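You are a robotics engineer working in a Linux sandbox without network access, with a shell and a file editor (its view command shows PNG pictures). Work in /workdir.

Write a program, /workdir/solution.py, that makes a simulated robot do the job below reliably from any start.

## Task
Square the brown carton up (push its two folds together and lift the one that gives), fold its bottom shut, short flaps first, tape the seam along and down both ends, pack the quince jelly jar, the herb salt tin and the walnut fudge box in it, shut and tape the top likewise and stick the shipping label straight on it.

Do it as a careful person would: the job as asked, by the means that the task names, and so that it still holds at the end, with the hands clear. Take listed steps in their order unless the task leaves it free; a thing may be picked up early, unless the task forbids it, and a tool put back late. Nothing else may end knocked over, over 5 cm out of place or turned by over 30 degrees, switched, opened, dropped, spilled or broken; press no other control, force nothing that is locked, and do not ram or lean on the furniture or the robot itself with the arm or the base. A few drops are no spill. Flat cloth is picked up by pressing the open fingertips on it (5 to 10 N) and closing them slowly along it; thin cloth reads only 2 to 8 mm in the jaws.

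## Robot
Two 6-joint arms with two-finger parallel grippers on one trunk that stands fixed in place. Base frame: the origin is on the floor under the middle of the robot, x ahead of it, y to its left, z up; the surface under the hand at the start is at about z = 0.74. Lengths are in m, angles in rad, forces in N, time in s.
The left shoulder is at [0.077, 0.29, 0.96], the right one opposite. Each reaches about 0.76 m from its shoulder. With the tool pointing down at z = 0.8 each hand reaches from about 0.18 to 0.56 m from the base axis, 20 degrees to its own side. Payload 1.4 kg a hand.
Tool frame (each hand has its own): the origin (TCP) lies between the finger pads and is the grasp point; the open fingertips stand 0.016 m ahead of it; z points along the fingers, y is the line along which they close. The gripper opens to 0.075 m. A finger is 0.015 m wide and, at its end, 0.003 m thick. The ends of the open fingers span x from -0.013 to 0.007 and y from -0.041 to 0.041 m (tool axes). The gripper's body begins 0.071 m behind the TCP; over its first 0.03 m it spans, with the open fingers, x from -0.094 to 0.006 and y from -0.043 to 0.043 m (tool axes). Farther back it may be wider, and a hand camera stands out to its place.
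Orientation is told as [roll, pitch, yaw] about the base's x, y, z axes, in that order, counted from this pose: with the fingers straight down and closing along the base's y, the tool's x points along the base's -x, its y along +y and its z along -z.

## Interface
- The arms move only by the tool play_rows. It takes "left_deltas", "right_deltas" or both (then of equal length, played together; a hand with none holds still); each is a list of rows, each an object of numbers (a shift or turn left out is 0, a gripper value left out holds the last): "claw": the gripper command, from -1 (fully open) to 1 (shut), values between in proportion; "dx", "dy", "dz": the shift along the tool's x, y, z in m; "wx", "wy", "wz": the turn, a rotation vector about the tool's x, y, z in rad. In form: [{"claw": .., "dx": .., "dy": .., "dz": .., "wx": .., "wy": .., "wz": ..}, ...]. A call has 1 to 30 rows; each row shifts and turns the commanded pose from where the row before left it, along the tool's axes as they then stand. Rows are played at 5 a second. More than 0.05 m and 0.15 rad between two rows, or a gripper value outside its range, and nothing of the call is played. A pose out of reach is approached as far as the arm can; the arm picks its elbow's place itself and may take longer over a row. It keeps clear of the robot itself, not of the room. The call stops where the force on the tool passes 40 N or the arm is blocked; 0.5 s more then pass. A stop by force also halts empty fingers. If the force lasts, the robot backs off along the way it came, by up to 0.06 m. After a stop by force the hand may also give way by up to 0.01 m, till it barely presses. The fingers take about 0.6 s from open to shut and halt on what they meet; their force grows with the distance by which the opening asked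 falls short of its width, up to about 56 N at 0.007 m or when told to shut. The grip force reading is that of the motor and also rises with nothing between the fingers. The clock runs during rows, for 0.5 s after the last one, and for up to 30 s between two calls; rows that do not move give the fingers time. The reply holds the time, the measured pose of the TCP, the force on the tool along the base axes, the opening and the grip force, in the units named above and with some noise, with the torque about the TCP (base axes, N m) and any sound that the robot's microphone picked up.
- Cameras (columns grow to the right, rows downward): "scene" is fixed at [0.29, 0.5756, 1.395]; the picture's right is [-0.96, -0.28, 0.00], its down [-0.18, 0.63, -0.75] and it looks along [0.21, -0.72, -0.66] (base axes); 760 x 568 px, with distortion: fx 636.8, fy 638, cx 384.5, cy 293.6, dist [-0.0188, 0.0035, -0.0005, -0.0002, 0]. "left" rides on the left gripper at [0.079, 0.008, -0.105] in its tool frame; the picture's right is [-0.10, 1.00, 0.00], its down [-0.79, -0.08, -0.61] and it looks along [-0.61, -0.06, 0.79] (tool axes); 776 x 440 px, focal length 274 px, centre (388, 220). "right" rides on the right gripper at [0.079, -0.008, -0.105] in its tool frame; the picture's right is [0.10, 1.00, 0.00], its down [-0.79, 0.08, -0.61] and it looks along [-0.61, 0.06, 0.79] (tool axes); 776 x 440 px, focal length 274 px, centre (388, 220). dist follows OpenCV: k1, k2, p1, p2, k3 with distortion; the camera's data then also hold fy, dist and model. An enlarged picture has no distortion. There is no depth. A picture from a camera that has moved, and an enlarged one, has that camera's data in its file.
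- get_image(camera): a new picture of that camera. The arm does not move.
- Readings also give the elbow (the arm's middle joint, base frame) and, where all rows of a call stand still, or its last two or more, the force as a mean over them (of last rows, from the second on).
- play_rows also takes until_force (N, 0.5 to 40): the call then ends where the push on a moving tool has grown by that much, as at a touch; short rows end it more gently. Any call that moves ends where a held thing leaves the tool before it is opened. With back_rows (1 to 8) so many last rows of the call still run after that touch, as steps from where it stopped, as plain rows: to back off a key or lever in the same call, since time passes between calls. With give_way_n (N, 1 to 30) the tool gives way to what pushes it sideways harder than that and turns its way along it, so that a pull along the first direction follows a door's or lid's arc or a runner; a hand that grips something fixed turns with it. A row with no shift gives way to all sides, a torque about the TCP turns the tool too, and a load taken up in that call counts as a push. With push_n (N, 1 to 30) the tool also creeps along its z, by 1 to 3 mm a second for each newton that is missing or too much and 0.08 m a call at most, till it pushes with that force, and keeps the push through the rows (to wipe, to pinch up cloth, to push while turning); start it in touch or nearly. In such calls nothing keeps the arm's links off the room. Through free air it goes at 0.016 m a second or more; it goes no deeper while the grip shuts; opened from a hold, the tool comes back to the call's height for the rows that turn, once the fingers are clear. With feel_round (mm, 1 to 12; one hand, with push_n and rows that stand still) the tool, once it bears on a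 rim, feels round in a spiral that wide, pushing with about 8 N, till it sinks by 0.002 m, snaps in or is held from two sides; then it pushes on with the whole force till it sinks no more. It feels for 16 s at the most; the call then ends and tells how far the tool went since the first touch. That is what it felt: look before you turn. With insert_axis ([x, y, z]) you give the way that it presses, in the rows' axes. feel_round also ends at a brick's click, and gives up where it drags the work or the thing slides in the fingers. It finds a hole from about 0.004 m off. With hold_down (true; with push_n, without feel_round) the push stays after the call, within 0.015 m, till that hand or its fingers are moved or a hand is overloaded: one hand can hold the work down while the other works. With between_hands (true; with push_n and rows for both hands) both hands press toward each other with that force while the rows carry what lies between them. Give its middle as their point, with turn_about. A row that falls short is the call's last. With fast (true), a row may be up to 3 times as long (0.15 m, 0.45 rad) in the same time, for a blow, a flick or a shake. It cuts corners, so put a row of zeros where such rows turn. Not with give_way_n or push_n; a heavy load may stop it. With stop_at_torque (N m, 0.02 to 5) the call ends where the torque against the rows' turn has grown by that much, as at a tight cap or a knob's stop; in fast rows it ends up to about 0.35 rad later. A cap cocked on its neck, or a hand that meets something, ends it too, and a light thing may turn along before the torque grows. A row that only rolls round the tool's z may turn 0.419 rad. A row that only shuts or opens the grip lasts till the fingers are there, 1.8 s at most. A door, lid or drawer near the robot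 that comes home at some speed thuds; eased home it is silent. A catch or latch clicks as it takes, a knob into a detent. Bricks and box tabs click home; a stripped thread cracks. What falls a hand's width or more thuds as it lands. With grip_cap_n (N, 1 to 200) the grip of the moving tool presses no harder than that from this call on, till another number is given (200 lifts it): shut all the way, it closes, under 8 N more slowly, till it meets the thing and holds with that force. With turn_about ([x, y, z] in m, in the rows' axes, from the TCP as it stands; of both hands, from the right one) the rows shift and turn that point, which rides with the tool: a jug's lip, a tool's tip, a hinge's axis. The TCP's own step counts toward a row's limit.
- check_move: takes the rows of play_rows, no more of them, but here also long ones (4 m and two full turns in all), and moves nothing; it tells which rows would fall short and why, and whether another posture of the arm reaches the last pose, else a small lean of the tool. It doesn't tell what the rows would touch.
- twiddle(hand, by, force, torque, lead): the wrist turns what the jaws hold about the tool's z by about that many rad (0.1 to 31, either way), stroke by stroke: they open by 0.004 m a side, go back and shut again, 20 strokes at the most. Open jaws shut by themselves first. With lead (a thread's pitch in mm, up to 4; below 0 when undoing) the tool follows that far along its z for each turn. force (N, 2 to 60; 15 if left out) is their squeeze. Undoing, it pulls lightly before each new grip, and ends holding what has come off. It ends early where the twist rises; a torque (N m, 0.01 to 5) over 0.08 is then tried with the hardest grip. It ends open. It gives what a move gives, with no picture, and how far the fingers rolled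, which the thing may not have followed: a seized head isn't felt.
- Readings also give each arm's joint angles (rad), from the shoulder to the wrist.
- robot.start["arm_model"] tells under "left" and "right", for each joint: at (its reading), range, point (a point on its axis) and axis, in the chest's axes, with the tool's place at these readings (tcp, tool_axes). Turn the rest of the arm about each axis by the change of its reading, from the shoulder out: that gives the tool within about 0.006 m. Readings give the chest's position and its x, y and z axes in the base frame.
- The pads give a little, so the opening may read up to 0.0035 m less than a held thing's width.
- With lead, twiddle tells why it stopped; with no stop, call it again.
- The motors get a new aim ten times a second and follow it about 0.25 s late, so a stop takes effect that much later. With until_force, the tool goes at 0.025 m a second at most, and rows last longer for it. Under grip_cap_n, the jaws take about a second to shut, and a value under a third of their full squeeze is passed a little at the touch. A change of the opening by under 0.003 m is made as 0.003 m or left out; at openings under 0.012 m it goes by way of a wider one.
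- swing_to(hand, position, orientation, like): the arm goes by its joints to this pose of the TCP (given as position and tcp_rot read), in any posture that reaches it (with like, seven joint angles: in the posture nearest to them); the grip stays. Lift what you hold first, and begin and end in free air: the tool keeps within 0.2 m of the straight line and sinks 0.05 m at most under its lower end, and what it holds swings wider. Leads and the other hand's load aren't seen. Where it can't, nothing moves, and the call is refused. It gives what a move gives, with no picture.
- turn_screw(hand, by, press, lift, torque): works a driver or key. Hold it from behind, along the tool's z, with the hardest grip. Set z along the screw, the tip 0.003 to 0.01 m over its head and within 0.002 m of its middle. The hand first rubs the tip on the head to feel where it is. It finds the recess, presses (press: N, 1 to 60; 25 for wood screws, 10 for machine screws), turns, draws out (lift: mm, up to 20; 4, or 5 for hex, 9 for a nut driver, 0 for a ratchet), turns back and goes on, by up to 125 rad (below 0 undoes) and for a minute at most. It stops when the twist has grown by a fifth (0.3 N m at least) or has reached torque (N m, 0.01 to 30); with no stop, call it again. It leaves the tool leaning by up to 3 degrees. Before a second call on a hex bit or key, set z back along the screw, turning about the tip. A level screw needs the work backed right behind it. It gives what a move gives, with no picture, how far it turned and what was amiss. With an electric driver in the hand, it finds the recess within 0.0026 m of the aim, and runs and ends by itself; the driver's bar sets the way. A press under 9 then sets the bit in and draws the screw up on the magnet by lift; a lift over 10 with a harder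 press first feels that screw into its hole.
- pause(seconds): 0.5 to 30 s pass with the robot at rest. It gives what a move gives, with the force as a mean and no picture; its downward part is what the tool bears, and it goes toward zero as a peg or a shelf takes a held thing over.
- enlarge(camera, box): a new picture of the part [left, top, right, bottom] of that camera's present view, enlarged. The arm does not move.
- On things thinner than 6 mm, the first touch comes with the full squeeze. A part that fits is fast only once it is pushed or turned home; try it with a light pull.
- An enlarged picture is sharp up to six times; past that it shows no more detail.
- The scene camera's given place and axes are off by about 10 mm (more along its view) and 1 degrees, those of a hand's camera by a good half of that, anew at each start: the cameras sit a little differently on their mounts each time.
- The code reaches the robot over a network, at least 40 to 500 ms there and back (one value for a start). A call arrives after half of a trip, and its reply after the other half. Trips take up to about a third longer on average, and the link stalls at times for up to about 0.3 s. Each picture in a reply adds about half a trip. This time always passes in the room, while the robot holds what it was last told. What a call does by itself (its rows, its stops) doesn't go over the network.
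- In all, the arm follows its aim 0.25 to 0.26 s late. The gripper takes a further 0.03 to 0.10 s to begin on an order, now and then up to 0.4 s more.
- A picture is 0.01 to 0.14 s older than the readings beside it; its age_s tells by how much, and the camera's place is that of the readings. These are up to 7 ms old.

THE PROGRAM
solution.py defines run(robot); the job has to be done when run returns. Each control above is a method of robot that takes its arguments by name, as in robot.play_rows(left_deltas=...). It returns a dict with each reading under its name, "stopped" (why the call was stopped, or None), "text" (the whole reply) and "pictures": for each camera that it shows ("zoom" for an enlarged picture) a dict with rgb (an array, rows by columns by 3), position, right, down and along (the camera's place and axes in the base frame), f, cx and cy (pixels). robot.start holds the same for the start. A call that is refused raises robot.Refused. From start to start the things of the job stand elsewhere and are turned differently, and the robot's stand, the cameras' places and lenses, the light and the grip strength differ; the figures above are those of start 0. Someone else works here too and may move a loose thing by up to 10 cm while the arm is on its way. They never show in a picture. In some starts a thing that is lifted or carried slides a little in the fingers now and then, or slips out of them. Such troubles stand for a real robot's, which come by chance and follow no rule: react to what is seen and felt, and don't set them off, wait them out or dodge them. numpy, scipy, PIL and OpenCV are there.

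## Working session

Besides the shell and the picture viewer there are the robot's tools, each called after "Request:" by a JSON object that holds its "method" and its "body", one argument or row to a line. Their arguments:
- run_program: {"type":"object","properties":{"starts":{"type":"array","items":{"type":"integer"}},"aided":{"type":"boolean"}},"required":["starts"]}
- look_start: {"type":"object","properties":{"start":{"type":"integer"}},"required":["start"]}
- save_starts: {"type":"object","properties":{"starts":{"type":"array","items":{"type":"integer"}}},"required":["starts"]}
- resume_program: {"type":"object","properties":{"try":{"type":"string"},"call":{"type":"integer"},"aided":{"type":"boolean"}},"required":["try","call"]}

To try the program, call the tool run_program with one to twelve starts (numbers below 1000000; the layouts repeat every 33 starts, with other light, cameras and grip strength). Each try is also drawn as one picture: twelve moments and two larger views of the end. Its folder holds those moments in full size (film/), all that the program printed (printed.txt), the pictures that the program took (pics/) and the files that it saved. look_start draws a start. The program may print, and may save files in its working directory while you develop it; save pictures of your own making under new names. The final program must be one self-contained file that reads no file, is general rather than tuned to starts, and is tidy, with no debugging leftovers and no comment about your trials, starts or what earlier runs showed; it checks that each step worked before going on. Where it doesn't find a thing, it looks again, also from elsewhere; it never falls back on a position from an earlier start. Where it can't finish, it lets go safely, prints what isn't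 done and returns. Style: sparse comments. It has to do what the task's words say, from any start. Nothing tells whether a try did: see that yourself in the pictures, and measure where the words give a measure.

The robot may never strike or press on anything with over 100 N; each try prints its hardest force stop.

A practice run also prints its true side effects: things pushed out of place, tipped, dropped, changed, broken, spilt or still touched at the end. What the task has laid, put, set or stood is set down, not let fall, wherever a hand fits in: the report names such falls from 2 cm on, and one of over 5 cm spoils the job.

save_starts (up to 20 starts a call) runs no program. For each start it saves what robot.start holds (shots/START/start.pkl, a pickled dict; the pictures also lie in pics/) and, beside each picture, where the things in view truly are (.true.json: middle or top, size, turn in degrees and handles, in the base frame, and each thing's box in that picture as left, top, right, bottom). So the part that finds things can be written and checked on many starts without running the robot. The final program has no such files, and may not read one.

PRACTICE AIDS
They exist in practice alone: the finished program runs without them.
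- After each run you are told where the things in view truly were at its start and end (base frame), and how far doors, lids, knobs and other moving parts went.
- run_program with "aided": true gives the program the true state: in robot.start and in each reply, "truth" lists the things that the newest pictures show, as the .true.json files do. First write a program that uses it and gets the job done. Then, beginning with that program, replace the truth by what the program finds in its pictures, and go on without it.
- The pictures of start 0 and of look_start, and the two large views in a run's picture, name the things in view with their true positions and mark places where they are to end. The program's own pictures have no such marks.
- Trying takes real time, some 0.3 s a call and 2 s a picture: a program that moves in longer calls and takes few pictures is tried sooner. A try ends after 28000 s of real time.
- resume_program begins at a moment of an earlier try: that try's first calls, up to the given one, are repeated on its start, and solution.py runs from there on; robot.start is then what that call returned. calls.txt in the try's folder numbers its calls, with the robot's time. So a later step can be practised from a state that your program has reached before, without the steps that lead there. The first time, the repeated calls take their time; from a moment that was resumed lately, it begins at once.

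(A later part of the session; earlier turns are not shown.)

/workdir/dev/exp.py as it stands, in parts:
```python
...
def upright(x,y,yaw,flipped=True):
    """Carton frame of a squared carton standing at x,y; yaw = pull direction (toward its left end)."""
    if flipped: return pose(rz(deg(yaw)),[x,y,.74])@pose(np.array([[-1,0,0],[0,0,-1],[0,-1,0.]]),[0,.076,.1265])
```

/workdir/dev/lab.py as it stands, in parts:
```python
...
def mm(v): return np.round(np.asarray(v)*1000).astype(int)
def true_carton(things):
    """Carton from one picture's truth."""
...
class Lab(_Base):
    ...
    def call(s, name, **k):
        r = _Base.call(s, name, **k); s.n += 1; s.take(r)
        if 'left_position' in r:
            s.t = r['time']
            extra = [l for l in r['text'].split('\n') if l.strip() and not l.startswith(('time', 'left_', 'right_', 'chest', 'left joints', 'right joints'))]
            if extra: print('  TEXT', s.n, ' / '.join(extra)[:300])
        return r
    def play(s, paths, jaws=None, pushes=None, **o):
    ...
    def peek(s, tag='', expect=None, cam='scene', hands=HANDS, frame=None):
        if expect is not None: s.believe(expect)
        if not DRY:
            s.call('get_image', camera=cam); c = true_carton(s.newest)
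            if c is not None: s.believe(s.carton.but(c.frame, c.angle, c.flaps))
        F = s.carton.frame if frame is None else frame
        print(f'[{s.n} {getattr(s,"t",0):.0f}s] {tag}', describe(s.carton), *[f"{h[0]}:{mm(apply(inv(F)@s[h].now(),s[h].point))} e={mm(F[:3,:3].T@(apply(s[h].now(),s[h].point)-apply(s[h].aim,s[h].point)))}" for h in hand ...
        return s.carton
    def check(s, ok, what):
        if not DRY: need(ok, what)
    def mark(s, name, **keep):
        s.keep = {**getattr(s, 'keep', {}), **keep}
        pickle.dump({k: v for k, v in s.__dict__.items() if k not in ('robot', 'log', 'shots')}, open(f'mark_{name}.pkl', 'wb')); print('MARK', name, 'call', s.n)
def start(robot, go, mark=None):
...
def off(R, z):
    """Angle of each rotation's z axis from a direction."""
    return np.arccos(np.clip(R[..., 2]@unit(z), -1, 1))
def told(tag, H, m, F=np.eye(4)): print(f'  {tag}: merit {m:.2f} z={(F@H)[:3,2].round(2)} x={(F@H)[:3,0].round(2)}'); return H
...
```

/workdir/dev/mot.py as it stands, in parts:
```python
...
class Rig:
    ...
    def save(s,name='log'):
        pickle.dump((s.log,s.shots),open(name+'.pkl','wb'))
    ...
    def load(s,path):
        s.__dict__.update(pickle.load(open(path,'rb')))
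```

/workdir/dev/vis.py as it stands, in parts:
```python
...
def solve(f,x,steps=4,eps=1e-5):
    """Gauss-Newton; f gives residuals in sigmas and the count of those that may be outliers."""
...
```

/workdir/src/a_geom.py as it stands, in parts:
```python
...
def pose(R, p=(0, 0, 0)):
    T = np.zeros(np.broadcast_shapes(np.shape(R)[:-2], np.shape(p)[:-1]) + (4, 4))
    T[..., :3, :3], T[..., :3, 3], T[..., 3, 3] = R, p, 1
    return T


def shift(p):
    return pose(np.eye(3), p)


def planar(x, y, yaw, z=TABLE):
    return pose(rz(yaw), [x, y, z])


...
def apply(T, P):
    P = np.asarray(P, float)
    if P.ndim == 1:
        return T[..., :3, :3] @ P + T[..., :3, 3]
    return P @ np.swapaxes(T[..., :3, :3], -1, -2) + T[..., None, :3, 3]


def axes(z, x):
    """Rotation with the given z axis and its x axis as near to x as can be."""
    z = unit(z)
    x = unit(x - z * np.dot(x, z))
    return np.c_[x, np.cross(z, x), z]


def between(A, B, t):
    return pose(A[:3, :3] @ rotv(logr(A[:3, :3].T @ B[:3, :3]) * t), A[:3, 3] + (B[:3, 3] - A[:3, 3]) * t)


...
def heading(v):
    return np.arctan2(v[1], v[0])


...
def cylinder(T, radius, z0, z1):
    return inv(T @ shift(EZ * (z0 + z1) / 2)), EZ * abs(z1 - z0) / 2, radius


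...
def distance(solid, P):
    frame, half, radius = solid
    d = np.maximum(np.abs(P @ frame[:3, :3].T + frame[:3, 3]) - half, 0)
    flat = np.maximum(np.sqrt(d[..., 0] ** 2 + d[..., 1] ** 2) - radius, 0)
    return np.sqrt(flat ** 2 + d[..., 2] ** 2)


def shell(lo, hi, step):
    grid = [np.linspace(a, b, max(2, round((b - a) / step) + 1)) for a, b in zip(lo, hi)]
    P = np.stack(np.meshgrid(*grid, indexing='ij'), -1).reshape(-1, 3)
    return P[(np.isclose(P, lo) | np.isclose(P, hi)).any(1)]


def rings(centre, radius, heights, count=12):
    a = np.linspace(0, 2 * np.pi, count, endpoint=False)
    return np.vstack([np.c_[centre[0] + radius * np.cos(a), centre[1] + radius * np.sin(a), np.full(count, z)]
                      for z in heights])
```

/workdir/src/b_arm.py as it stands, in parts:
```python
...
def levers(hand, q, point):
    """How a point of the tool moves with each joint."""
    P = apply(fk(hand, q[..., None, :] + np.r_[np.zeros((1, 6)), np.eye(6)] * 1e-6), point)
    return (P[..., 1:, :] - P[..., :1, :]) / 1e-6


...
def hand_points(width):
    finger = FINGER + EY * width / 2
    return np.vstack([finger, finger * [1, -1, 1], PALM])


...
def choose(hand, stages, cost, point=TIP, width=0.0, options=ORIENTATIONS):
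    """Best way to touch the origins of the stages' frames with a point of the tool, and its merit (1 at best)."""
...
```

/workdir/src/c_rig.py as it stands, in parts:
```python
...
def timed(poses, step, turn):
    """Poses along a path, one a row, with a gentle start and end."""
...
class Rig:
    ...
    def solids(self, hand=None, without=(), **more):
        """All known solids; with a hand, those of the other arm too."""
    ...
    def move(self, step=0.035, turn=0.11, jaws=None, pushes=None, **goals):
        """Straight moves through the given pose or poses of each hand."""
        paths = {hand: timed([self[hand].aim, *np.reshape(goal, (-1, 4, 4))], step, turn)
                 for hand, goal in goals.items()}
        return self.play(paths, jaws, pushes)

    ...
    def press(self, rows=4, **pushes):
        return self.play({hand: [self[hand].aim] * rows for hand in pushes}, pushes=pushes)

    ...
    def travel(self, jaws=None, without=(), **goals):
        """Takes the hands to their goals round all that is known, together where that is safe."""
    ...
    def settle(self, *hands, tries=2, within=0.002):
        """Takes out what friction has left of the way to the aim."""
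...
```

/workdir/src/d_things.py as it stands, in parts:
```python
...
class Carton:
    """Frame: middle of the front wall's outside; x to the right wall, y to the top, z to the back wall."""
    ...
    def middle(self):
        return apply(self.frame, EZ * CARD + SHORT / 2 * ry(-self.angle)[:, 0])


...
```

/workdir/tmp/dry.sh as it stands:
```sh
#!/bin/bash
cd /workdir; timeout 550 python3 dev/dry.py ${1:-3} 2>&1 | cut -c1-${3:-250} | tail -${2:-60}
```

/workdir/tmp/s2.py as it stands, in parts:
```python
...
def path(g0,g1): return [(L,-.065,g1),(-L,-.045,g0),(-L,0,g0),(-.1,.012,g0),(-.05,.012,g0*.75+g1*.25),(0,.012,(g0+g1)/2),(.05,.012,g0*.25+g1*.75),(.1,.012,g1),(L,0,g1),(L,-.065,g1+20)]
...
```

View /workdir/tmp/a.png

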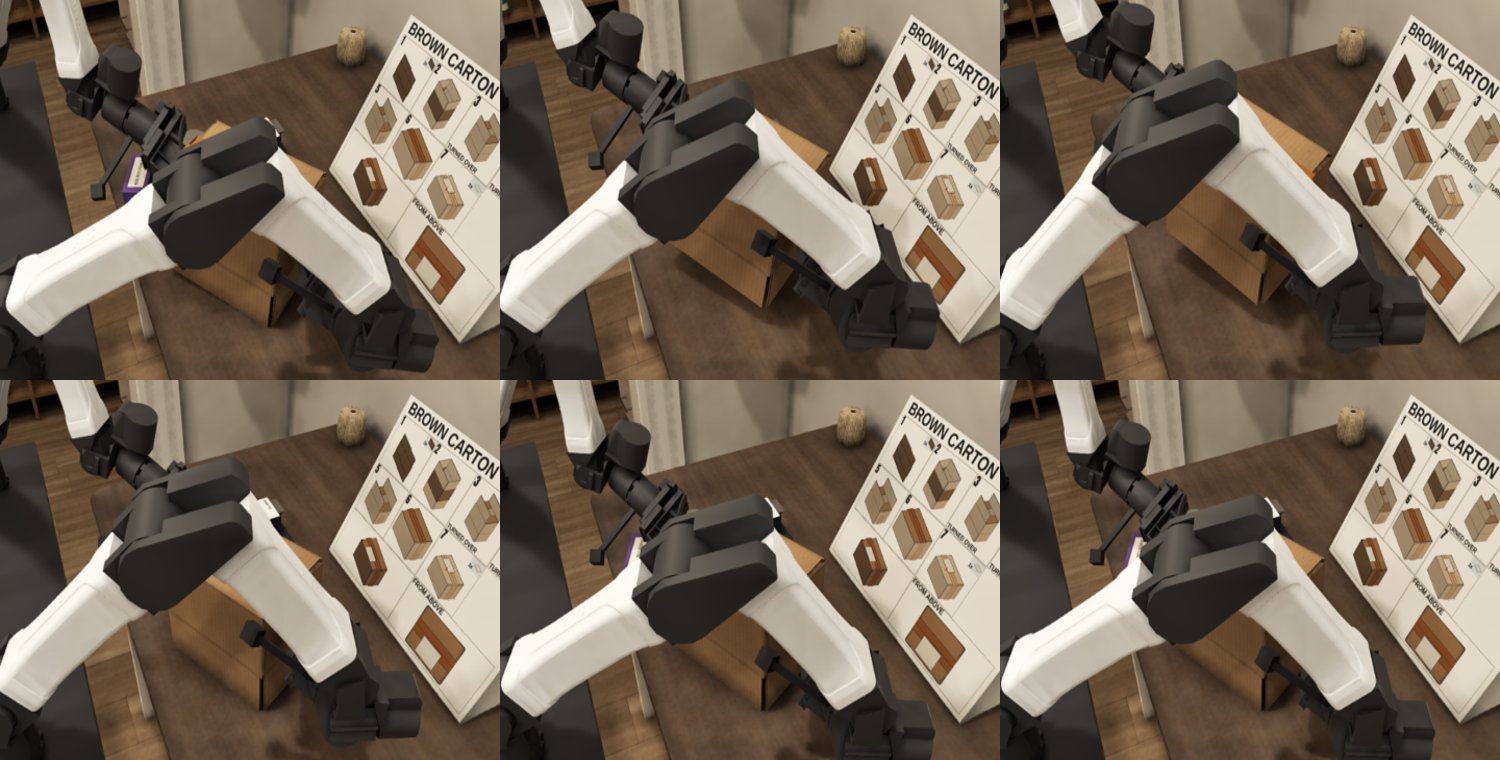

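```bash
cd /workdir; python - <<'E'
from PIL import Image
f=[f'runs/064_start3/pics/{n}_scene.png' for n in (244,246,248,252,254,256)]; W=Image.new('RGB',(1500,760))
for i,p in enumerate(f):
    W.paste(Image.open(p).crop((290,90,590,318)).resize((500,380),Image.LANCZOS),(i%3*500,i//3*380))
W.save('tmp/a.png')
E
```

```text
(no output)
```

View /workdir/tmp/a.png

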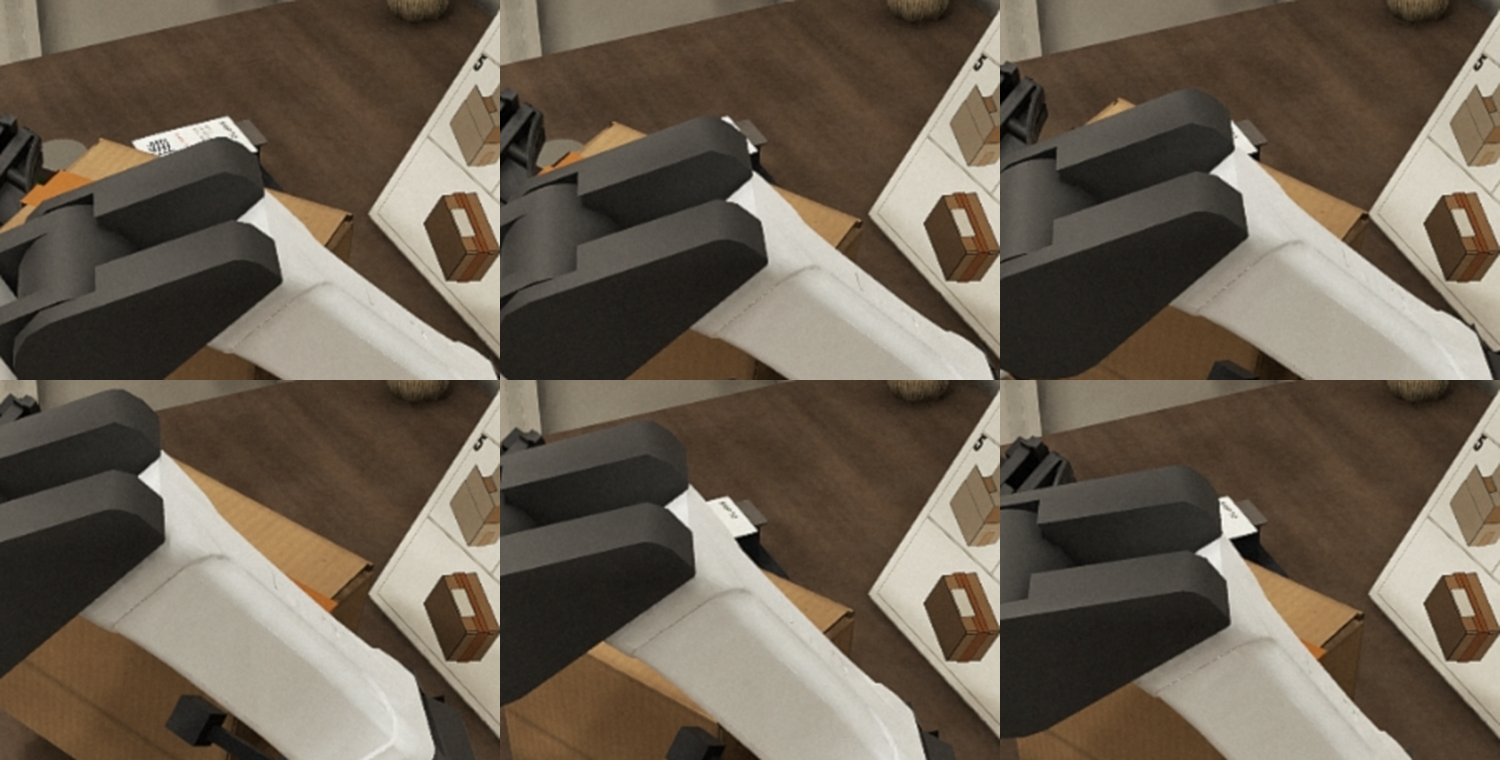

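```bash
cd /workdir; cat > solution.py <<'E'
import sys; sys.path.insert(0,'/workdir/dev')
from lab import *
def run(robot): start(robot,go,'/workdir/runs/064_start3/mark_gun.pkl')
REST=np.array([0,-.1,1.7,1.1,1.57,0])
BODY={k:v for k,v in FIXTURES.items() if k!='table'}
def lid(c): return c.frame@pose(np.c_[EX,EZ,-EY],inv(c.frame)[:3,:3]@(c.middle()-c.frame[:3,3])-EY*LID)
def go(g):
    c=g.carton; B=lid(c); a=.025; P0=B@shift([0,a,-.085]); up=EZ*.075; N=14
    F={'left':shift([.1085,0,0]),'right':shift([-.1085,0,0])}; H={}
    def drum(P): return g.solids(without=['carton'],drum={0:cylinder(P@pose(ry(np.pi/2)),.145,-.1085,.1085)})
    for h in HANDS:
        n=P0[:3,0]*SIDE[h]; out=shift(-n*.02)
        st=[(out@P0@F[h],g.solids())]+[s for P in (P0,shift(up)@P0) for s in ((P@F[h],drum(P)),(P@F[h],BODY,n*N))]
        H[h]=told(h,*choose(h,st,lambda R:.35*off(R,EX*SIDE[h])),P0)
    def both(P,out=0): return {h:P@shift(-EX*SIDE[h]*out)@F[h]@H[h] for h in HANDS}
    def sq(P,f,w=0): return {h:P[:3,0]*SIDE[h]*f+EZ*w for h in HANDS}
    def see(tag):
        g.call('get_image',camera='scene'); c2=true_carton(g.newest) or c; B2=lid(c2)
        print(f'[{g.n}]',tag,'mid',mm(c2.middle()),'x',B2[:3,0].round(2),f'turn {deg(np.arctan2(B2[2,1],B2[2,2])):.0f}',*[f"{h[0]} on carton {mm(apply(inv(B2)@g[h].now(),TIP))} e {mm(P0[:3,:3].T@(apply(g[h].now(),TIP)-apply(g[h].aim,TIP)))} felt {(P0[:3,:3].T@g[h].felt).round(1)}" for h in HANDS])
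    g.travel(**both(P0,.02),jaws={h:0 for h in HANDS}); g.move(**both(P0,.004),step=.01); g.settle(*HANDS); see('near')
    g.move(**both(P0),step=.005,pushes=sq(P0,3)); g.press(6,**sq(P0,N)); see('squeezed'); del g.things['carton']
    for t in (.15,.3,.5,.75,1):
        P=shift(up*t)@P0; g.move(**both(P),step=.01,pushes=sq(P,N,.6)); see(f'up {t}')
    g.call('pause',seconds=2); see('wait')
    g.press(**sq(P,9,.6)); see('9N'); g.press(**sq(P,N,.6))
    T=g['left'].aim; q=ik('left',T)[0]; print(q)
    for t in (.4,.8,1.2):
        g.move(left=T@shift(TIP)@pose(rz(-t))@shift(-TIP)); see(f'roll {t}')
    for t in (.8,.6,.4,.2):
        g.move(**{h:shift(-up*.2)@g[h].aim for h in HANDS},step=.01); see(f'down {t}')
E
bash tmp/dry.sh 3 60 220 | grep -v '^\[[0-9]'
```

```text
  left: merit 0.88 z=[ 0.65 -0.72 -0.26] x=[-0.25  0.12 -0.96]
  right: merit 0.67 z=[ 0.17  0.91 -0.37] x=[0.28 0.32 0.91]
  CLOSE 199 {'l:right': 1, 'r:left': 2}
  CLOSE 200 {'l:right': 1, 'r:left': 2}
  CLOSE 201 {'l:right': 1, 'r:left': 2}
  CLOSE 203 {'l:right': 0, 'r:left': 0}
  CLOSE 204 {'l:right': 0, 'r:left': 0}
[ 0.999  0.312  2.336 -0.81   1.726  0.151]
dry ok 35.800000000000004
```

Request:
{"method": "resume_program", "body": {
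  "try": "064_start3",
  "call": 197,
  "aided": true
}}

```text
start 3: the program ran to its end; ended at 356 s after 36 calls; force stops 0; side effects: parcel right is still touched; parcel left is still touched; picture: runs/065_start3/film.png
truly, at the start (base frame, m): brown carton middle [0.445, -0.167, 0.742], turned -90.0 degrees; quince jelly jar middle [0.446, 0.01, 0.777], turned -90.0 degrees; brown carton inside top [0.398, -0.167, 0.816], turned -90.0 degrees; herb salt tin middle [0.446, 0.11, 0.77], turned -90.0 degrees; walnut fudge box middle [0.317, 0.093, 0.758], turned 64.0 degrees; shipping label middle [0.559, 0.05, 0.815], turned -90.0 degrees; brown carton left bottom flap middle [0.359, -0.135, 0.748], turned to 0.0 degrees (shut 90.0, open 0.0); brown carton front bottom flap middle [0.355, -0.167, 0.742], turned to 0.0 degrees (shut 90.0, open 0.0); brown carton left wall middle [0.445, -0.135, 0.748], turned to 2.0 degrees (shut 90.0, open 0.0); brown carton back bottom flap middle [0.355, -0.312, 0.751], turned to 0.0 degrees (shut 90.0, open 0.0); brown carton right bottom flap middle [0.359, -0.345, 0.744], turned to -0.0 degrees (shut 90.0, open 0.0); brown carton back wall middle [0.445, -0.312, 0.751], turned to 178.0 degrees (shut 90.0, open 0.0); brown carton left top flap middle [0.532, -0.135, 0.748], turned to 0.0 degrees (shut 90.0, open 0.0); brown carton front top flap middle [0.536, -0.167, 0.742], turned to 0.0 degrees (shut 90.0, open 0.0); brown carton right wall middle [0.445, -0.345, 0.744], turned to 2.0 degrees (shut 90.0, open 0.0); label stand middle [0.589, 0.05, 0.777], turned -90.0 degrees
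truly, at the end (base frame, m): brown carton middle [0.495, -0.132, 0.896], turned 125.0 degrees; brown carton inside top [0.476, -0.2, 0.948], turned 125.0 degrees; walnut fudge box middle [0.317, 0.093, 0.758], turned 64.0 degrees; brown carton right wall middle [0.399, -0.118, 0.986], turned to 87.8 degrees (shut 90.0, open 0.0); brown carton left wall middle [0.492, -0.25, 0.847], turned to 87.8 degrees (shut 90.0, open 0.0); brown carton right top flap middle [0.345, -0.091, 0.924], turned to 0.6 degrees (shut 90.0, open 0.0); brown carton left top flap middle [0.438, -0.222, 0.786], turned to 1.5 degrees (shut 90.0, open 0.0); brown carton right bottom flap middle [0.445, -0.157, 0.998], turned to 89.9 degrees (shut 90.0, open 0.0); brown carton left bottom flap middle [0.508, -0.241, 0.906], turned to 89.9 degrees (shut 90.0, open 0.0); brown carton back wall middle [0.396, -0.236, 0.937], turned to 92.2 degrees (shut 90.0, open 0.0); brown carton back top flap middle [0.34, -0.207, 0.872], turned to 1.4 degrees (shut 90.0, open 0.0); brown carton back bottom flap middle [0.453, -0.226, 0.965], turned to 90.2 degrees (shut 90.0, open 0.0); brown carton front bottom flap middle [0.504, -0.175, 0.943], turned to 90.2 degrees (shut 90.0, open 0.0); brown carton front top flap middle [0.437, -0.106, 0.832], turned to 4.0 degrees (shut 90.0, open 0.0); carton leaflet middle [0.805, -0.24, 0.873], turned -90.0 degrees; label stand middle [0.589, 0.05, 0.777], turned -90.0 degrees
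truly, parts that move: brown carton left bottom flap turns from 90 (shut) to 0 (open) degrees: 0 at the start, 0 to 90 on the way, 89.9 at the end; brown carton front bottom flap turns from 90 (shut) to 0 (open) degrees: 0 at the start, 0 to 90.3 on the way, 90.2 at the end; brown carton left wall turns from 90 (shut) to 0 (open) degrees: 2 at the start, 2 to 87.8 on the way, 87.8 at the end; brown carton back bottom flap turns from 90 (shut) to 0 (open) degrees: 0 at the start, 0 to 90.3 on the way, 90.2 at the end; brown carton right bottom flap turns from 90 (shut) to 0 (open) degrees: -0 at the start, -0 to 90 on the way, 89.9 at the end; brown carton back wall turns from 90 (shut) to 0 (open) degrees: 178 at the start, 92.2 to 178 on the way, 92.2 at the end; brown carton left top flap turns from 90 (shut) to 0 (open) degrees: 0 at the start, -1.3 to 1.5 on the way, 1.5 at the end; brown carton front top flap turns from 90 (shut) to 0 (open) degrees: 0 at the start, -0.1 to 4 on the way, 4 at the end
 on carton [108  25 -82] e [-1  0  1] felt [15.7 -1.  -3.6] r on carton [-106   25  -88] e [ 1 -2 -1] felt [-17.5  -1.   -3.2]
[210] up 0.5 mid [ 440 -182  904] x [-0.63  0.77  0.03] turn 2 l on carton [108  25 -83] e [-2  0  7] felt [17.8  0.1 -2.6] r on carton [-107   25  -87] e [ 0 -2 -4] felt [-17.7  -2.1  -4.5]
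[212] up 0.75 mid [ 444 -188  931] x [-0.63  0.76  0.15] turn 2 l on carton [106  24 -83] e [-10   1  28] felt [18.  -1.1 -1.3] r on carton [-107   24  -86] e [-3 -3 -7] felt [-15.4  -1.4  -5.9]
[214] up 1 mid [ 446 -193  955] x [-0.63  0.74  0.26] turn 2 l on carton [106  22 -88] e [-12   2  40] felt [18.1  0.  -0.6] r on carton [-108   24  -85] e [ -4  -3 -12] felt [-16.4  -1.5  -6.6]
[216] wait mid [ 445 -193  975] x [-0.51  0.59  0.62] turn 10 l on carton [107  23 -69] e [-33   5 123] felt [5.5 0.2 2.6] r on carton [-110   25  -84] e [ 22   3 -24] felt [-8.8 -1.  -6.2]
[218] 9N mid [ 447 -194  967] x [-0.51  0.64  0.57] turn 11 l on carton [109  27 -65] e [-32   5 114] felt [ 6.6 -0.1  4.1] r on carton [-109   24  -83] e [ 17   5 -25] felt [-6.2 -0.6 -7.4]
[ 0.999  0.312  2.336 -0.81   1.726  0.151]
[221] roll 0.4 mid [ 448 -189  971] x [-0.49  0.63  0.61] turn 14 l on carton [107  25 -67] e [-32  -2 120] felt [5.9 0.3 6.8] r on carton [-110   24  -84] e [ 23   3 -25] felt [-8.7  0.9 -6.7]
[223] roll 0.8 mid [ 448 -187  969] x [-0.49  0.64  0.59] turn 14 l on carton [107  23 -67] e [-29  -6 116] felt [ 5.5 -0.   5.9] r on carton [-110   24  -84] e [ 23   3 -25] felt [-8.5 -0.2 -7.1]
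[225] roll 1.2 mid [ 446 -185  966] x [-0.5   0.66  0.56] turn 15 l on carton [106  22 -67] e [-24  -7 109] felt [ 6.1 -0.5  6.8] r on carton [-109   24  -84] e [ 23   3 -25] felt [-8.6  0.  -5.6]
[227] down 0.8 mid [ 444 -184  951] x [-0.47  0.64  0.6 ] turn 16 l on carton [106  22 -67] e [-25  -7 114] felt [ 6.2 -0.3  6.7] r on carton [-109   25  -84] e [ 29   7 -28] felt [-6.2  1.1 -3.9]
[229] down 0.6 mid [ 445 -181  933] x [-0.47  0.64  0.61] turn 23 l on carton [107  23 -67] e [-26  -9 114] felt [7.  0.3 7.7] r on carton [-110   25  -84] e [ 28   7 -28] felt [-5.  -0.2 -3.7]
[231] down 0.4 mid [ 444 -181  920] x [-0.46  0.64  0.62] turn 23 l on carton [106  23 -67] e [-26  -9 118] felt [8.5 0.  7.3] r on carton [-110   25  -84] e [ 30   8 -27] felt [-4.7  1.5 -3.1]
[233] down 0.2 mid [ 445 -184  916] x [-0.44  0.62  0.65] turn 20 l on carton [106  23 -67] e [-30  -9 131] felt [6.4 0.3 7.4] r on carton [-111   25  -84] e [ 32   8 -22] felt [-0.3  3.  -1.2]
```

```bash
cd /workdir
cat > tmp/t66.py <<'E'
import sys,json; sys.path.insert(0,'/workdir/dev')
from lab import *
k=pickle.load(open('/workdir/runs/064_start3/mark_gun.pkl','rb')); g=Lab.__new__(Lab); g.__dict__.update(k)
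BODY={k:v for k,v in FIXTURES.items() if k!='table'}
def critical(Ts,n,L):
    J={};Hs={}
    for h,T in Ts.items():
        q=ik(h,T)[0]; J[h]=levers(h,q,TIP); Hs[h]=np.array([(levers(h,q+e*1e-3,TIP)-levers(h,q-e*1e-3,TIP))@(n*SIDE[h])/2e-3 for e in np.eye(6)])
    D=np.r_[J['left'],-J['right']]; c=D@n; Z=np.linalg.svd(c[None])[2][1:].T; lat=D@(np.eye(3)-np.outer(n,n))@D.T/L
    G=np.zeros((12,12)); G[:6,:6]=Hs['left']; G[6:,6:]=Hs['right']; G=(G+G.T)/2-lat; K=np.diag(np.r_[STIFFNESS,STIFFNESS])
    e=np.linalg.eigvals(np.linalg.solve(Z.T@K@Z,-Z.T@G@Z)).real.max(); return 1/e, 1e3*c@(c/np.diag(K))
def drum(P): return g.solids(without=['carton'],drum={0:cylinder(P@pose(ry(np.pi/2)),.14,-.1085,.1085)})
for x,y,az in ((.438,-.182,128),(.44,-.18,135),(.46,-.2,135)):
  for sign in (1,-1):
   for want in (25,55):
    P0=planar(x,y,rad(az),.85); out=[]; Ts=[{},{},{}]
    path=[shift([-.0*t,0,h])@P0@pose(rx(sign*rad(65*t))) for t,h in ((0,0),(0,.03),(.5,.04),(1,.03),(1,-.035))]
    for h in HANDS:
        n=EX*SIDE[h]; F=shift(-n*.1085)
        st=[(P0@shift(-n*.02)@F,drum(P0))]+[s for P in path for s in ((P@F,drum(P)),(P@F,BODY,P[:3,:3]@n*7))]
        H,m=choose(h,st,lambda R:.6*np.abs(off(R,n)-rad(want)))
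        for T,P in zip(Ts,path[::2]): T[h]=P@F@H
        out.append(f"{h} m={m:.2f} off={deg(off(H[:3,:3],n)):.0f} z={Ts[0][h][:3,2].round(1)}")
    print(x,y,az,sign,*out,[np.round(critical(T,P0[:3,0],.217)).tolist() for T in Ts])
E
python tmp/t66.py
```

```text
0.438 -0.182 128 1 left m=0.84 off=24 z=[ 0.8 -0.5 -0.2] right m=0.31 off=64 z=[ 0.4  0.9 -0.1] [[15.0, 6.0], [13.0, 7.0], [14.0, 9.0]]
0.438 -0.182 128 1 left m=0.88 off=50 z=[ 0.9 -0.1 -0.5] right m=0.31 off=64 z=[ 0.4  0.9 -0.1] [[17.0, 8.0], [16.0, 9.0], [16.0, 11.0]]
0.438 -0.182 128 -1 left m=0.88 off=30 z=[ 0.2 -1.  -0.2] right m=0.27 off=65 z=[-0.   0.5 -0.8] [[13.0, 8.0], [13.0, 7.0], [16.0, 8.0]]
0.438 -0.182 128 -1 left m=0.88 off=49 z=[ 0.3 -0.6 -0.7] right m=0.27 off=65 z=[-0.   0.5 -0.8] [[16.0, 10.0], [15.0, 10.0], [18.0, 9.0]]
0.44 -0.18 135 1 left m=0.87 off=25 z=[ 0.9 -0.4 -0.3] right m=0.20 off=69 z=[ 0.4  0.9 -0. ] [[16.0, 7.0], [13.0, 8.0], [13.0, 9.0]]
0.44 -0.18 135 1 left m=0.88 off=50 z=[ 0.6 -0.3 -0.7] right m=0.20 off=69 z=[ 0.4  0.9 -0. ] [[19.0, 8.0], [16.0, 10.0], [15.0, 11.0]]
0.44 -0.18 135 -1 left m=0.88 off=25 z=[ 0.5 -0.8 -0.4] right m=0.19 off=70 z=[ 0.   0.5 -0.9] [[12.0, 9.0], [13.0, 8.0], [16.0, 8.0]]
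0.44 -0.18 135 -1 left m=0.88 off=50 z=[ 0.  -0.9 -0.4] right m=0.19 off=70 z=[ 0.   0.5 -0.9] [[15.0, 11.0], [16.0, 10.0], [19.0, 10.0]]
0.46 -0.2 135 1 left m=0.84 off=24 z=[ 0.9 -0.4 -0.2] right m=0.00 off=64 z=[ 0.3  0.9 -0.1] [[17.0, 5.0], [14.0, 7.0], [13.0, 9.0]]
0.46 -0.2 135 1 left m=0.84 off=51 z=[ 0.7 -0.2 -0.7] right m=0.00 off=64 z=[ 0.3  0.9 -0.1] [[17.0, 6.0], [16.0, 9.0], [16.0, 12.0]]
0.46 -0.2 135 -1 left m=0.88 off=29 z=[ 0.3 -0.9 -0.2] right m=0.00 off=64 z=[-0.1  0.5 -0.8] [[12.0, 8.0], [14.0, 7.0], [17.0, 6.0]]
0.46 -0.2 135 -1 left m=0.88 off=50 z=[ 0.1 -0.8 -0.6] right m=0.00 off=64 z=[-0.1  0.5 -0.8] [[16.0, 11.0], [16.0, 9.0], [18.0, 7.0]]
```

```bash
cd /workdir; cat > tmp/t67.py <<'E'
import sys,json; sys.path.insert(0,'/workdir/dev')
from lab import *
k=pickle.load(open('/workdir/runs/064_start3/mark_gun.pkl','rb')); g=Lab.__new__(Lab); g.__dict__.update(k)
BODY={k:v for k,v in FIXTURES.items() if k!='table'}
def lid(c): return c.frame@pose(np.c_[EX,EZ,-EY],inv(c.frame)[:3,:3]@(c.middle()-c.frame[:3,3])-EY*LID)
c0=g.carton; rel=inv(lid(c0)@shift([0,0,-.07]))@c0.frame
for h in HANDS: g.things.pop('jar',0)
HEIGHT=[.851,.816,.81]
def plan(x,y,az,stage,turn,dx,dy,daz,sign=1):
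    def level(t,h): return planar(x+dx*t,y+dy*t,rad(az+daz*t),h)
    def carton(P,a): return g.solids(carton=c0.but(P@pose(rx(sign*rad(a+90*stage)))@rel).solids())
    z0,z1=HEIGHT[stage:stage+2]; top=(.885,.85)[stage]
    way=[(level(0,z0),0,0),(level(.15,(z0+top)/2+.005),.15*turn,.15*turn),(level(.5,top),.55*turn,.55*turn),(level(1,top-.02),turn,turn),(level(1,z1),turn,90)]; out=[]
    for h in HANDS:
        n=EX*SIDE[h]; F=shift(-n*.1085)
        st=[(way[0][0]@shift(-n*.02)@F,carton(way[0][0],0))]+[s for P,a,b in way for T in [P@pose(rx(sign*rad(a)))@F] for s in ((T,carton(P,b)),(T,BODY,P[:3,:3]@n*7))]
        H,m=choose(h,st,lambda R:.3*np.abs(off(R,n)-rad(55)))
        out.append(f"{h[0]} m={m:.2f} off={deg(off(H[:3,:3],n)):.0f} z={(st[1][0]@H)[:3,2].round(1)} x.n={H[:3,0]@n:.1f}")
    print(x,y,az,'st',stage,turn,dx,dy,daz,sign,*out,flush=True)
for x,y,az in ((.44,-.18,135),(.46,-.2,135),(.438,-.182,128)):
    for dx,dy,daz in ((0,0,0),(-.02,0,-20)):
        for sign in (1,-1): plan(x,y,az,0,62,dx,dy,daz,sign)
for x,y,az in ((.44,-.18,135),(.42,-.18,115),(.44,-.2,115)):
    for dx,dy,daz in ((0,0,0),(0,0,15)):
        for sign in (1,-1): plan(x,y,az,1,62,dx,dy,daz,sign)
E
time python tmp/t67.py
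```

```text
0.44 -0.18 135 st 0 62 0 0 0 1 l m=0.88 off=48 z=[ 0.5 -0.5 -0.7] x.n=0.2 r m=0.55 off=73 z=[ 0.5  0.9 -0.2] x.n=1.0
0.44 -0.18 135 st 0 62 0 0 0 -1 l m=0.88 off=51 z=[ 0.1 -0.8 -0.6] x.n=0.2 r m=0.49 off=74 z=[ 0.   0.4 -0.9] x.n=1.0
0.44 -0.18 135 st 0 62 -0.02 0 -20 1 l m=0.88 off=47 z=[ 0.5 -0.5 -0.7] x.n=0.2 r m=0.81 off=62 z=[ 0.3  0.9 -0.3] x.n=0.9
0.44 -0.18 135 st 0 62 -0.02 0 -20 -1 l m=0.88 off=43 z=[ 0.4 -0.6 -0.7] x.n=0.0 r m=0.38 off=74 z=[ 0.   0.4 -0.9] x.n=1.0
0.46 -0.2 135 st 0 62 0 0 0 1 l m=0.88 off=48 z=[ 0.5 -0.5 -0.7] x.n=0.2 r m=0.43 off=76 z=[0.5 0.9 0. ] x.n=1.0
0.46 -0.2 135 st 0 62 0 0 0 -1 l m=0.88 off=51 z=[ 0.1 -0.8 -0.6] x.n=0.2 r m=0.34 off=74 z=[ 0.1  0.5 -0.9] x.n=0.9
0.46 -0.2 135 st 0 62 -0.02 0 -20 1 l m=0.88 off=48 z=[ 0.9 -0.1 -0.5] x.n=0.1 r m=0.74 off=66 z=[ 0.3  0.9 -0.3] x.n=0.9
0.46 -0.2 135 st 0 62 -0.02 0 -20 -1 l m=0.88 off=49 z=[ 0.5 -0.4 -0.8] x.n=0.1 r m=0.00 off=67 z=[-0.   0.5 -0.9] x.n=-0.7
0.438 -0.182 128 st 0 62 0 0 0 1 l m=0.88 off=48 z=[ 0.4 -0.5 -0.7] x.n=0.2 r m=0.69 off=70 z=[ 0.5  0.8 -0.2] x.n=0.9
0.438 -0.182 128 st 0 62 0 0 0 -1 l m=0.88 off=50 z=[ 0.3 -0.6 -0.7] x.n=0.1 r m=0.64 off=70 z=[ 0.   0.5 -0.9] x.n=0.9
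0.438 -0.182 128 st 0 62 -0.02 0 -20 1 l m=0.88 off=48 z=[ 0.9 -0.2 -0.5] x.n=0.1 r m=0.85 off=58 z=[ 0.3  0.9 -0.3] x.n=0.8
0.438 -0.182 128 st 0 62 -0.02 0 -20 -1 l m=0.88 off=50 z=[ 0.3 -0.6 -0.7] x.n=0.1 r m=0.53 off=69 z=[ 0.   0.5 -0.9] x.n=0.9
0.44 -0.18 135 st 1 62 0 0 0 1 l m=0.88 off=48 z=[ 0.5 -0.4 -0.7] x.n=0.1 r m=0.55 off=71 z=[ 0.4  0.9 -0.2] x.n=0.9
0.44 -0.18 135 st 1 62 0 0 0 -1 l m=0.88 off=50 z=[ 0.  -0.9 -0.5] x.n=0.1 r m=0.48 off=72 z=[ 0.   0.5 -0.9] x.n=1.0
0.44 -0.18 135 st 1 62 0 0 15 1 l m=0.69 off=30 z=[ 0.9 -0.4 -0.4] x.n=-0.2 r m=0.00 off=65 z=[ 0.3  0.9 -0.1] x.n=0.0
0.44 -0.18 135 st 1 62 0 0 15 -1 l m=0.86 off=48 z=[-0.  -1.  -0.3] x.n=0.4 r m=0.33 off=71 z=[-0.   0.4 -0.9] x.n=0.9
0.42 -0.18 115 st 1 62 0 0 0 1 l m=0.88 off=49 z=[ 0.9 -0.3 -0.4] x.n=0.2 r m=0.84 off=58 z=[ 0.5  0.8 -0.3] x.n=0.8
0.42 -0.18 115 st 1 62 0 0 0 -1 l m=0.88 off=51 z=[ 0.1 -0.7 -0.7] x.n=0.2 r m=0.81 off=58 z=[-0.1  0.5 -0.8] x.n=0.8
0.42 -0.18 115 st 1 62 0 0 15 1 l m=0.88 off=39 z=[ 0.8 -0.5 -0.4] x.n=0.1 r m=0.76 off=65 z=[ 0.6  0.8 -0.1] x.n=0.9
0.42 -0.18 115 st 1 62 0 0 15 -1 l m=0.88 off=51 z=[-0.1 -0.7 -0.7] x.n=0.2 r m=0.79 off=57 z=[-0.1  0.6 -0.8] x.n=0.8
0.44 -0.2 115 st 1 62 0 0 0 1 l m=0.88 off=49 z=[ 0.9 -0.3 -0.4] x.n=0.2 r m=0.81 off=61 z=[ 0.6  0.8 -0.2] x.n=0.9
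0.44 -0.2 115 st 1 62 0 0 0 -1 l m=0.88 off=51 z=[ 0.1 -0.7 -0.7] x.n=0.2 r m=0.79 off=61 z=[-0.   0.5 -0.9] x.n=0.9
0.44 -0.2 115 st 1 62 0 0 15 1 l m=0.88 off=48 z=[ 0.9 -0.3 -0.3] x.n=0.2 r m=0.69 off=66 z=[ 0.7  0.7 -0.1] x.n=0.9
0.44 -0.2 115 st 1 62 0 0 15 -1 l m=0.88 off=51 z=[ 0.1 -0.7 -0.7] x.n=0.2 r m=0.72 off=62 z=[-0.1  0.5 -0.9] x.n=0.9
real	0m19.189s
user	0m18.982s
sys	0m0.301s
```

```bash
cd /workdir; cat > solution.py <<'E'
import sys; sys.path.insert(0,'/workdir/dev')
from lab import *
def run(robot): start(robot,go,'/workdir/runs/064_start3/mark_gun.pkl')
REST=np.array([0,-.1,1.7,1.1,1.57,0])
BODY={k:v for k,v in FIXTURES.items() if k!='table'}
def lid(c): return c.frame@pose(np.c_[EX,EZ,-EY],inv(c.frame)[:3,:3]@(c.middle()-c.frame[:3,3])-EY*LID)
def quarter(g,stage,x,y,az,N=7,turn=65):
    c=g.carton; B=lid(c); p=apply(B,[0,0,-.07]); P0=planar(*p[:2],heading(B[:3,0]),p[2]); rel=inv(P0)@c.frame
    z1=(.816,.81)[stage]; top=(.888,.853)[stage]; P1=planar(x,y,rad(az),z1)
    def level(t,z): P=between(P0,P1,t); P[2,3]=z; return P
    def carton(P,a): return g.solids(carton=c.but(P@pose(rx(rad(a)))@rel).solids())
    way=[(P0,0,0),(level(.15,(p[2]+top)/2+.005),.15*turn,.15*turn),(level(.5,top),.55*turn,.55*turn),(level(1,top-.015),turn,turn),(P1,turn,90)]; H={}
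    for h in HANDS:
        n=EX*SIDE[h]; F=shift(-n*.1085)
        st=[(P0@shift(-n*.02)@F,carton(P0,0))]+[s for P,a,b in way for T in [P@pose(rx(rad(a)))@F] for s in ((T,carton(P,b)),(T,BODY,P[:3,:3]@n*7))]
        H[h]=F@told(h,*choose(h,st,lambda R:.3*np.abs(off(R,n)-rad(55))),P0)
    def both(P,a,out=0): return {h:P@pose(rx(rad(a)))@shift(-EX*SIDE[h]*out)@H[h] for h in HANDS}
    def sq(P,f,w=0): return {h:P[:3,0]*SIDE[h]*f+EZ*w for h in HANDS}
    def see(tag):
        g.call('get_image',camera='scene'); c2=true_carton(g.newest) or c; B2=lid(c2)
        print(f'[{g.n}]',tag,'mid',mm(c2.middle()),'x',B2[:3,0].round(2),f'turn {deg(np.arctan2(B2[2,1],B2[2,2])):.0f}',*[f"{h[0]} on {mm(apply(inv(B2)@g[h].now(),TIP))} e {mm(P0[:3,:3].T@(apply(g[h].now(),TIP)-apply(g[h].aim,TIP)))}" for h in HANDS])
    g.travel(**both(P0,0,.02),jaws={h:0 for h in HANDS}); g.move(**both(P0,0,.004),step=.01); g.settle(*HANDS)
    g.move(**both(P0,0),step=.005,pushes=sq(P0,N)); see('squeezed'); del g.things['carton']
    for P,a,b in way[1:]:
        T=both(P,a); n=max(len(timed([g[h].aim,T[h]],.015,.09)) for h in HANDS); A={h:g[h].aim for h in HANDS}
        g.play({h:[between(A[h]@shift(TIP),T[h]@shift(TIP),(k+1)/n)@shift(-TIP) for k in range(n)] for h in HANDS},pushes=sq(P,N,.6*(b<90))); see(f'turn {a:.0f}')
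    g.press(**sq(P1,0)); g.move(**both(P1,turn,.025),step=.012); return g.peek('free',c.but(P1@pose(rx(np.pi/2))@rel),frame=P1)
def go(g):
    g.peek('start'); c=quarter(g,0,.42,-.18,112); g.mark('side'); g.check(abs(c.frame[2,1])<.1,'side')
    c=quarter(g,1,.43,-.185,115); g.mark('upright')
E
bash tmp/dry.sh 3 60 220 | grep -v '^\[[0-9]'
```

```text
  left: merit 0.88 z=[ 0.94 -0.12 -0.31] x=[-0.33 -0.47 -0.82]
  right: merit 0.76 z=[ 0.3   0.92 -0.26] x=[-0.58  0.4   0.71]
  CLOSE 199 {'l:right': 1, 'r:left': 0}
  CLOSE 200 {'l:right': 1, 'r:left': 0}
  CLOSE 201 {'l:right': 1, 'r:left': 0}
  CLOSE 202 {'l:right': 0, 'r:left': 0}
MARK side call 213
  left: merit 0.77 z=[ 0.89 -0.33 -0.33] x=[-0.45 -0.41 -0.8 ]
  right: merit 0.82 z=[ 0.6   0.77 -0.22] x=[-0.77  0.63  0.07]
  CLOSE 215 {'l:right': 0, 'r:left': 0}
  CLOSE 216 {'l:right': 0, 'r:left': 0}
  CLOSE 217 {'l:right': 0, 'r:left': 0}
  CLOSE 218 {'l:right': 0, 'r:left': 0}
MARK upright call 229
dry ok 41.20000000000001
```

Request:
{"method": "resume_program", "body": {
  "try": "064_start3",
  "call": 197,
  "aided": true
}}

```text
start 3: the program ran to its end; ended at 337 s after 17 calls; force stops 0; side effects: none; picture: runs/066_start3/film.png
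truly, at the start (base frame, m): brown carton middle [0.445, -0.167, 0.742], turned -90.0 degrees; quince jelly jar middle [0.446, 0.01, 0.777], turned -90.0 degrees; brown carton inside top [0.398, -0.167, 0.816], turned -90.0 degrees; herb salt tin middle [0.446, 0.11, 0.77], turned -90.0 degrees; walnut fudge box middle [0.317, 0.093, 0.758], turned 64.0 degrees; shipping label middle [0.559, 0.05, 0.815], turned -90.0 degrees; brown carton left bottom flap middle [0.359, -0.135, 0.748], turned to 0.0 degrees (shut 90.0, open 0.0); brown carton front bottom flap middle [0.355, -0.167, 0.742], turned to 0.0 degrees (shut 90.0, open 0.0); brown carton left wall middle [0.445, -0.135, 0.748], turned to 2.0 degrees (shut 90.0, open 0.0); brown carton back bottom flap middle [0.355, -0.312, 0.751], turned to 0.0 degrees (shut 90.0, open 0.0); brown carton right bottom flap middle [0.359, -0.345, 0.744], turned to -0.0 degrees (shut 90.0, open 0.0); brown carton back wall middle [0.445, -0.312, 0.751], turned to 178.0 degrees (shut 90.0, open 0.0); brown carton left top flap middle [0.532, -0.135, 0.748], turned to 0.0 degrees (shut 90.0, open 0.0); brown carton front top flap middle [0.536, -0.167, 0.742], turned to 0.0 degrees (shut 90.0, open 0.0); brown carton right wall middle [0.445, -0.345, 0.744], turned to 2.0 degrees (shut 90.0, open 0.0); label stand middle [0.589, 0.05, 0.777], turned -90.0 degrees
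truly, at the end (base frame, m): brown carton middle [0.34, -0.212, 0.795], turned 112.0 degrees; quince jelly jar middle [0.446, 0.01, 0.777], turned -90.0 degrees; herb salt tin middle [0.446, 0.11, 0.77], turned -90.0 degrees; shipping label middle [0.559, 0.05, 0.815], turned -90.0 degrees; brown carton right wall middle [0.369, -0.083, 0.795], turned to 87.8 degrees (shut 90.0, open 0.0); brown carton left wall middle [0.448, -0.281, 0.795], turned to 87.8 degrees (shut 90.0, open 0.0); brown carton left top flap middle [0.448, -0.282, 0.881], turned to -1.3 degrees (shut 90.0, open 0.0); brown carton right top flap middle [0.369, -0.083, 0.881], turned to 0.6 degrees (shut 90.0, open 0.0); brown carton right bottom flap middle [0.384, -0.116, 0.746], turned to 90.0 degrees (shut 90.0, open 0.0); brown carton left bottom flap middle [0.433, -0.247, 0.746], turned to 90.0 degrees (shut 90.0, open 0.0); brown carton back wall middle [0.476, -0.152, 0.795], turned to 92.2 degrees (shut 90.0, open 0.0); brown carton back bottom flap middle [0.442, -0.166, 0.742], turned to 90.3 degrees (shut 90.0, open 0.0); brown carton back top flap middle [0.476, -0.152, 0.885], turned to 1.1 degrees (shut 90.0, open 0.0); brown carton front top flap middle [0.34, -0.212, 0.885], turned to -0.0 degrees (shut 90.0, open 0.0); brown carton front bottom flap middle [0.375, -0.198, 0.742], turned to 90.3 degrees (shut 90.0, open 0.0); label stand middle [0.589, 0.05, 0.777], turned -90.0 degrees
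truly, parts that move: brown carton left bottom flap turns from 90 (shut) to 0 (open) degrees: 0 at the start, 0 to 90 on the way, 90 at the end; brown carton front bottom flap turns from 90 (shut) to 0 (open) degrees: 0 at the start, 0 to 90.3 on the way, 90.3 at the end; brown carton left wall turns from 90 (shut) to 0 (open) degrees: 2 at the start, 2 to 87.8 on the way, 87.8 at the end; brown carton back bottom flap turns from 90 (shut) to 0 (open) degrees: 0 at the start, 0 to 90.3 on the way, 90.3 at the end; brown carton right bottom flap turns from 90 (shut) to 0 (open) degrees: -0 at the start, -0 to 90 on the way, 90 at the end; brown carton back wall turns from 90 (shut) to 0 (open) degrees: 178 at the start, 92.2 to 178 on the way, 92.2 at the end; brown carton left top flap turns from 90 (shut) to 0 (open) degrees: 0 at the start, -1.3 to 0 on the way, -1.3 at the end; brown carton front top flap turns from 90 (shut) to 0 (open) degrees: 0 at the start, -0.1 to 0 on the way, -0 at the end
[198 313s] start mid=[ 438 -181  866] x=[-0.62  0.78  0.  ] y=[-0.  0. -1.] wall=87.8 bb=90 fb=90 lb=90 rb=90 l:[ 423 -156 -168] e=[0 1 2] r:[-332   58  496] e=[ 1  7 -2]
  left: merit 0.88 z=[ 0.94 -0.12 -0.31] x=[-0.33 -0.47 -0.82]
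  right: merit 0.76 z=[ 0.3   0.92 -0.26] x=[-0.58  0.4   0.71]
[203] squeezed mid [ 437 -180  866] x [-0.63  0.78 -0.  ] turn -0 l on [108   2 -70] e [1 2 0] r on [-110   -1  -69] e [-1 -1  1]
[205] turn 10 mid [ 436 -177  887] x [-0.57  0.82 -0.02] turn 9 l on [107   2 -68] e [ 1 -2 -2] r on [-111   -2  -68] e [0 0 1]
[207] turn 36 mid [ 427 -180  871] x [-0.5   0.86 -0.06] turn 146 l on [107  14 -69] e [ 1 -3 -3] r on [-109    9  -64] e [ 2 -1  2]
[209] turn 65 mid [ 419 -181  860] x [-0.39  0.92 -0.04] turn 154 l on [108  10 -68] e [ 0  0 -1] r on [-108    7  -65] e [ 0 -2  4]
[211] turn 65 mid [ 409 -181  801] x [-0.38  0.92 -0.03] turn 177 l on [108   9 -69] e [ 4  2 -3] r on [-108    6  -66] e [ 5  3 -1]
[214 337s] free mid=[ 408 -182  795] x=[-0.37  0.93 -0.  ] y=[0. 0. 1.] wall=87.8 bb=90 fb=90 lb=90 rb=90 l:[135   2  -5] e=[ 2  2 -5] r:[-134   -1    1] e=[-1 -1  1]
MARK side call 214
FAILED side
```

```bash
cd /workdir; cp solution.py dev/old_066.py
cat > tmp/t68.py <<'E'
import sys,json,itertools; sys.path.insert(0,'/workdir/dev')
from lab import *
c=Carton(pose(rx(np.pi/2),[0,.076,.0548]),np.pi/2,{(n,'bottom'):np.pi/2 for n in CREASE}); S={k:v for k,v in c.solids().items() if k[1]!='bottom'}
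print(c.middle()); FLOOR=.0075
IT={'box':(shell([-.055,-.025,0],[.055,.025,.036],.012),.05,.036),'jar':(rings([0,0],.027,(0,.035,.075),16),.054,.075),'tin':(rings([0,0],.026,(0,.03,.06),16),.052,.06)}
def clr(P,S): return min(distance(s,P).min() for s in S.values())
def rate(name,x,y,lean,pitch,u,depth,yaw,S,open_=.008):
    P,w,h=IT[name]; R=rz(rad(yaw))@ry(rad(pitch))@axes(-EZ,EX); H=pose(R,np.array([u,0,h-depth])-R@TIP)
    e=-np.sign(lean)*w/2; X=shift([x,y+e,FLOOR+.002])@pose(rx(rad(lean)))@shift([0,-e,0])
    hp=hand_points(w+open_); out=[]
    for up in (0,.03,.06,.1): out.append(min(clr(apply(shift(EZ*up)@X@H,hp),S),clr(apply(shift(EZ*up)@X,P),S)))
    return min(out)
for y in (.03,.035,.04):
    best=max((rate('box',x,y,l,p,u,.016,0,S),x,l,p,u) for x in (0,) for l in (0,5,10,15,20) for p in (0,5,10,15,20,-5) for u in (-.01,0,.01,.02,.03)); print('box',y,np.round(best,4))
box_={'b':box(np.eye(4),[-.055,.01,0],[.055,.06,FLOOR+.036])}
for y in (-.02,-.025,-.03,-.035):
    best=max((rate('jar',0,y,l,p,0,.022,yw,{**S,**box_}),l,p,yw) for l in (0,-4,-8,-12) for p in (0,5,10,15,-5,-10) for yw in (0,-10,-20,-30,10)); print('jar',y,np.round(best,4))
jar={'j':cylinder(shift([0,-.03,0]),.027,0,FLOOR+.075)}
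for x,y in ((.064,-.03),(.066,-.026),(.068,-.03)):
    best=max((rate('tin',x,y,l,p,0,.02,yw,{**S,**box_,**jar}),l,p,yw) for l in (0,-4,-8,-12) for p in (0,5,10,15,-5,-10,-15) for yw in (0,-10,-20,-30,-40,10)); print('tin',x,y,np.round(best,4))
E
time python tmp/t68.py
```

```text
[0.    0.    0.055]
box 0.03 [ 0.009  0.    20.    -5.     0.01 ]
box 0.035 [ 0.009  0.    20.    -5.     0.01 ]
box 0.04 [ 0.009  0.    20.    -5.     0.01 ]
jar -0.02 [ 0.001 -4.    10.     0.   ]
jar -0.025 [ 0.003 -8.    10.     0.   ]
jar -0.03 [  0.006 -12.     10.      0.   ]
jar -0.035 [  0.008 -12.     10.      0.   ]
tin 0.064 -0.03 [  0.007 -12.      5.    -10.   ]
tin 0.066 -0.026 [ 0.007 -8.     0.     0.   ]
tin 0.068 -0.03 [  0.009 -12.      5.      0.   ]
real	0m2.756s
user	0m2.710s
sys	0m0.099s
```

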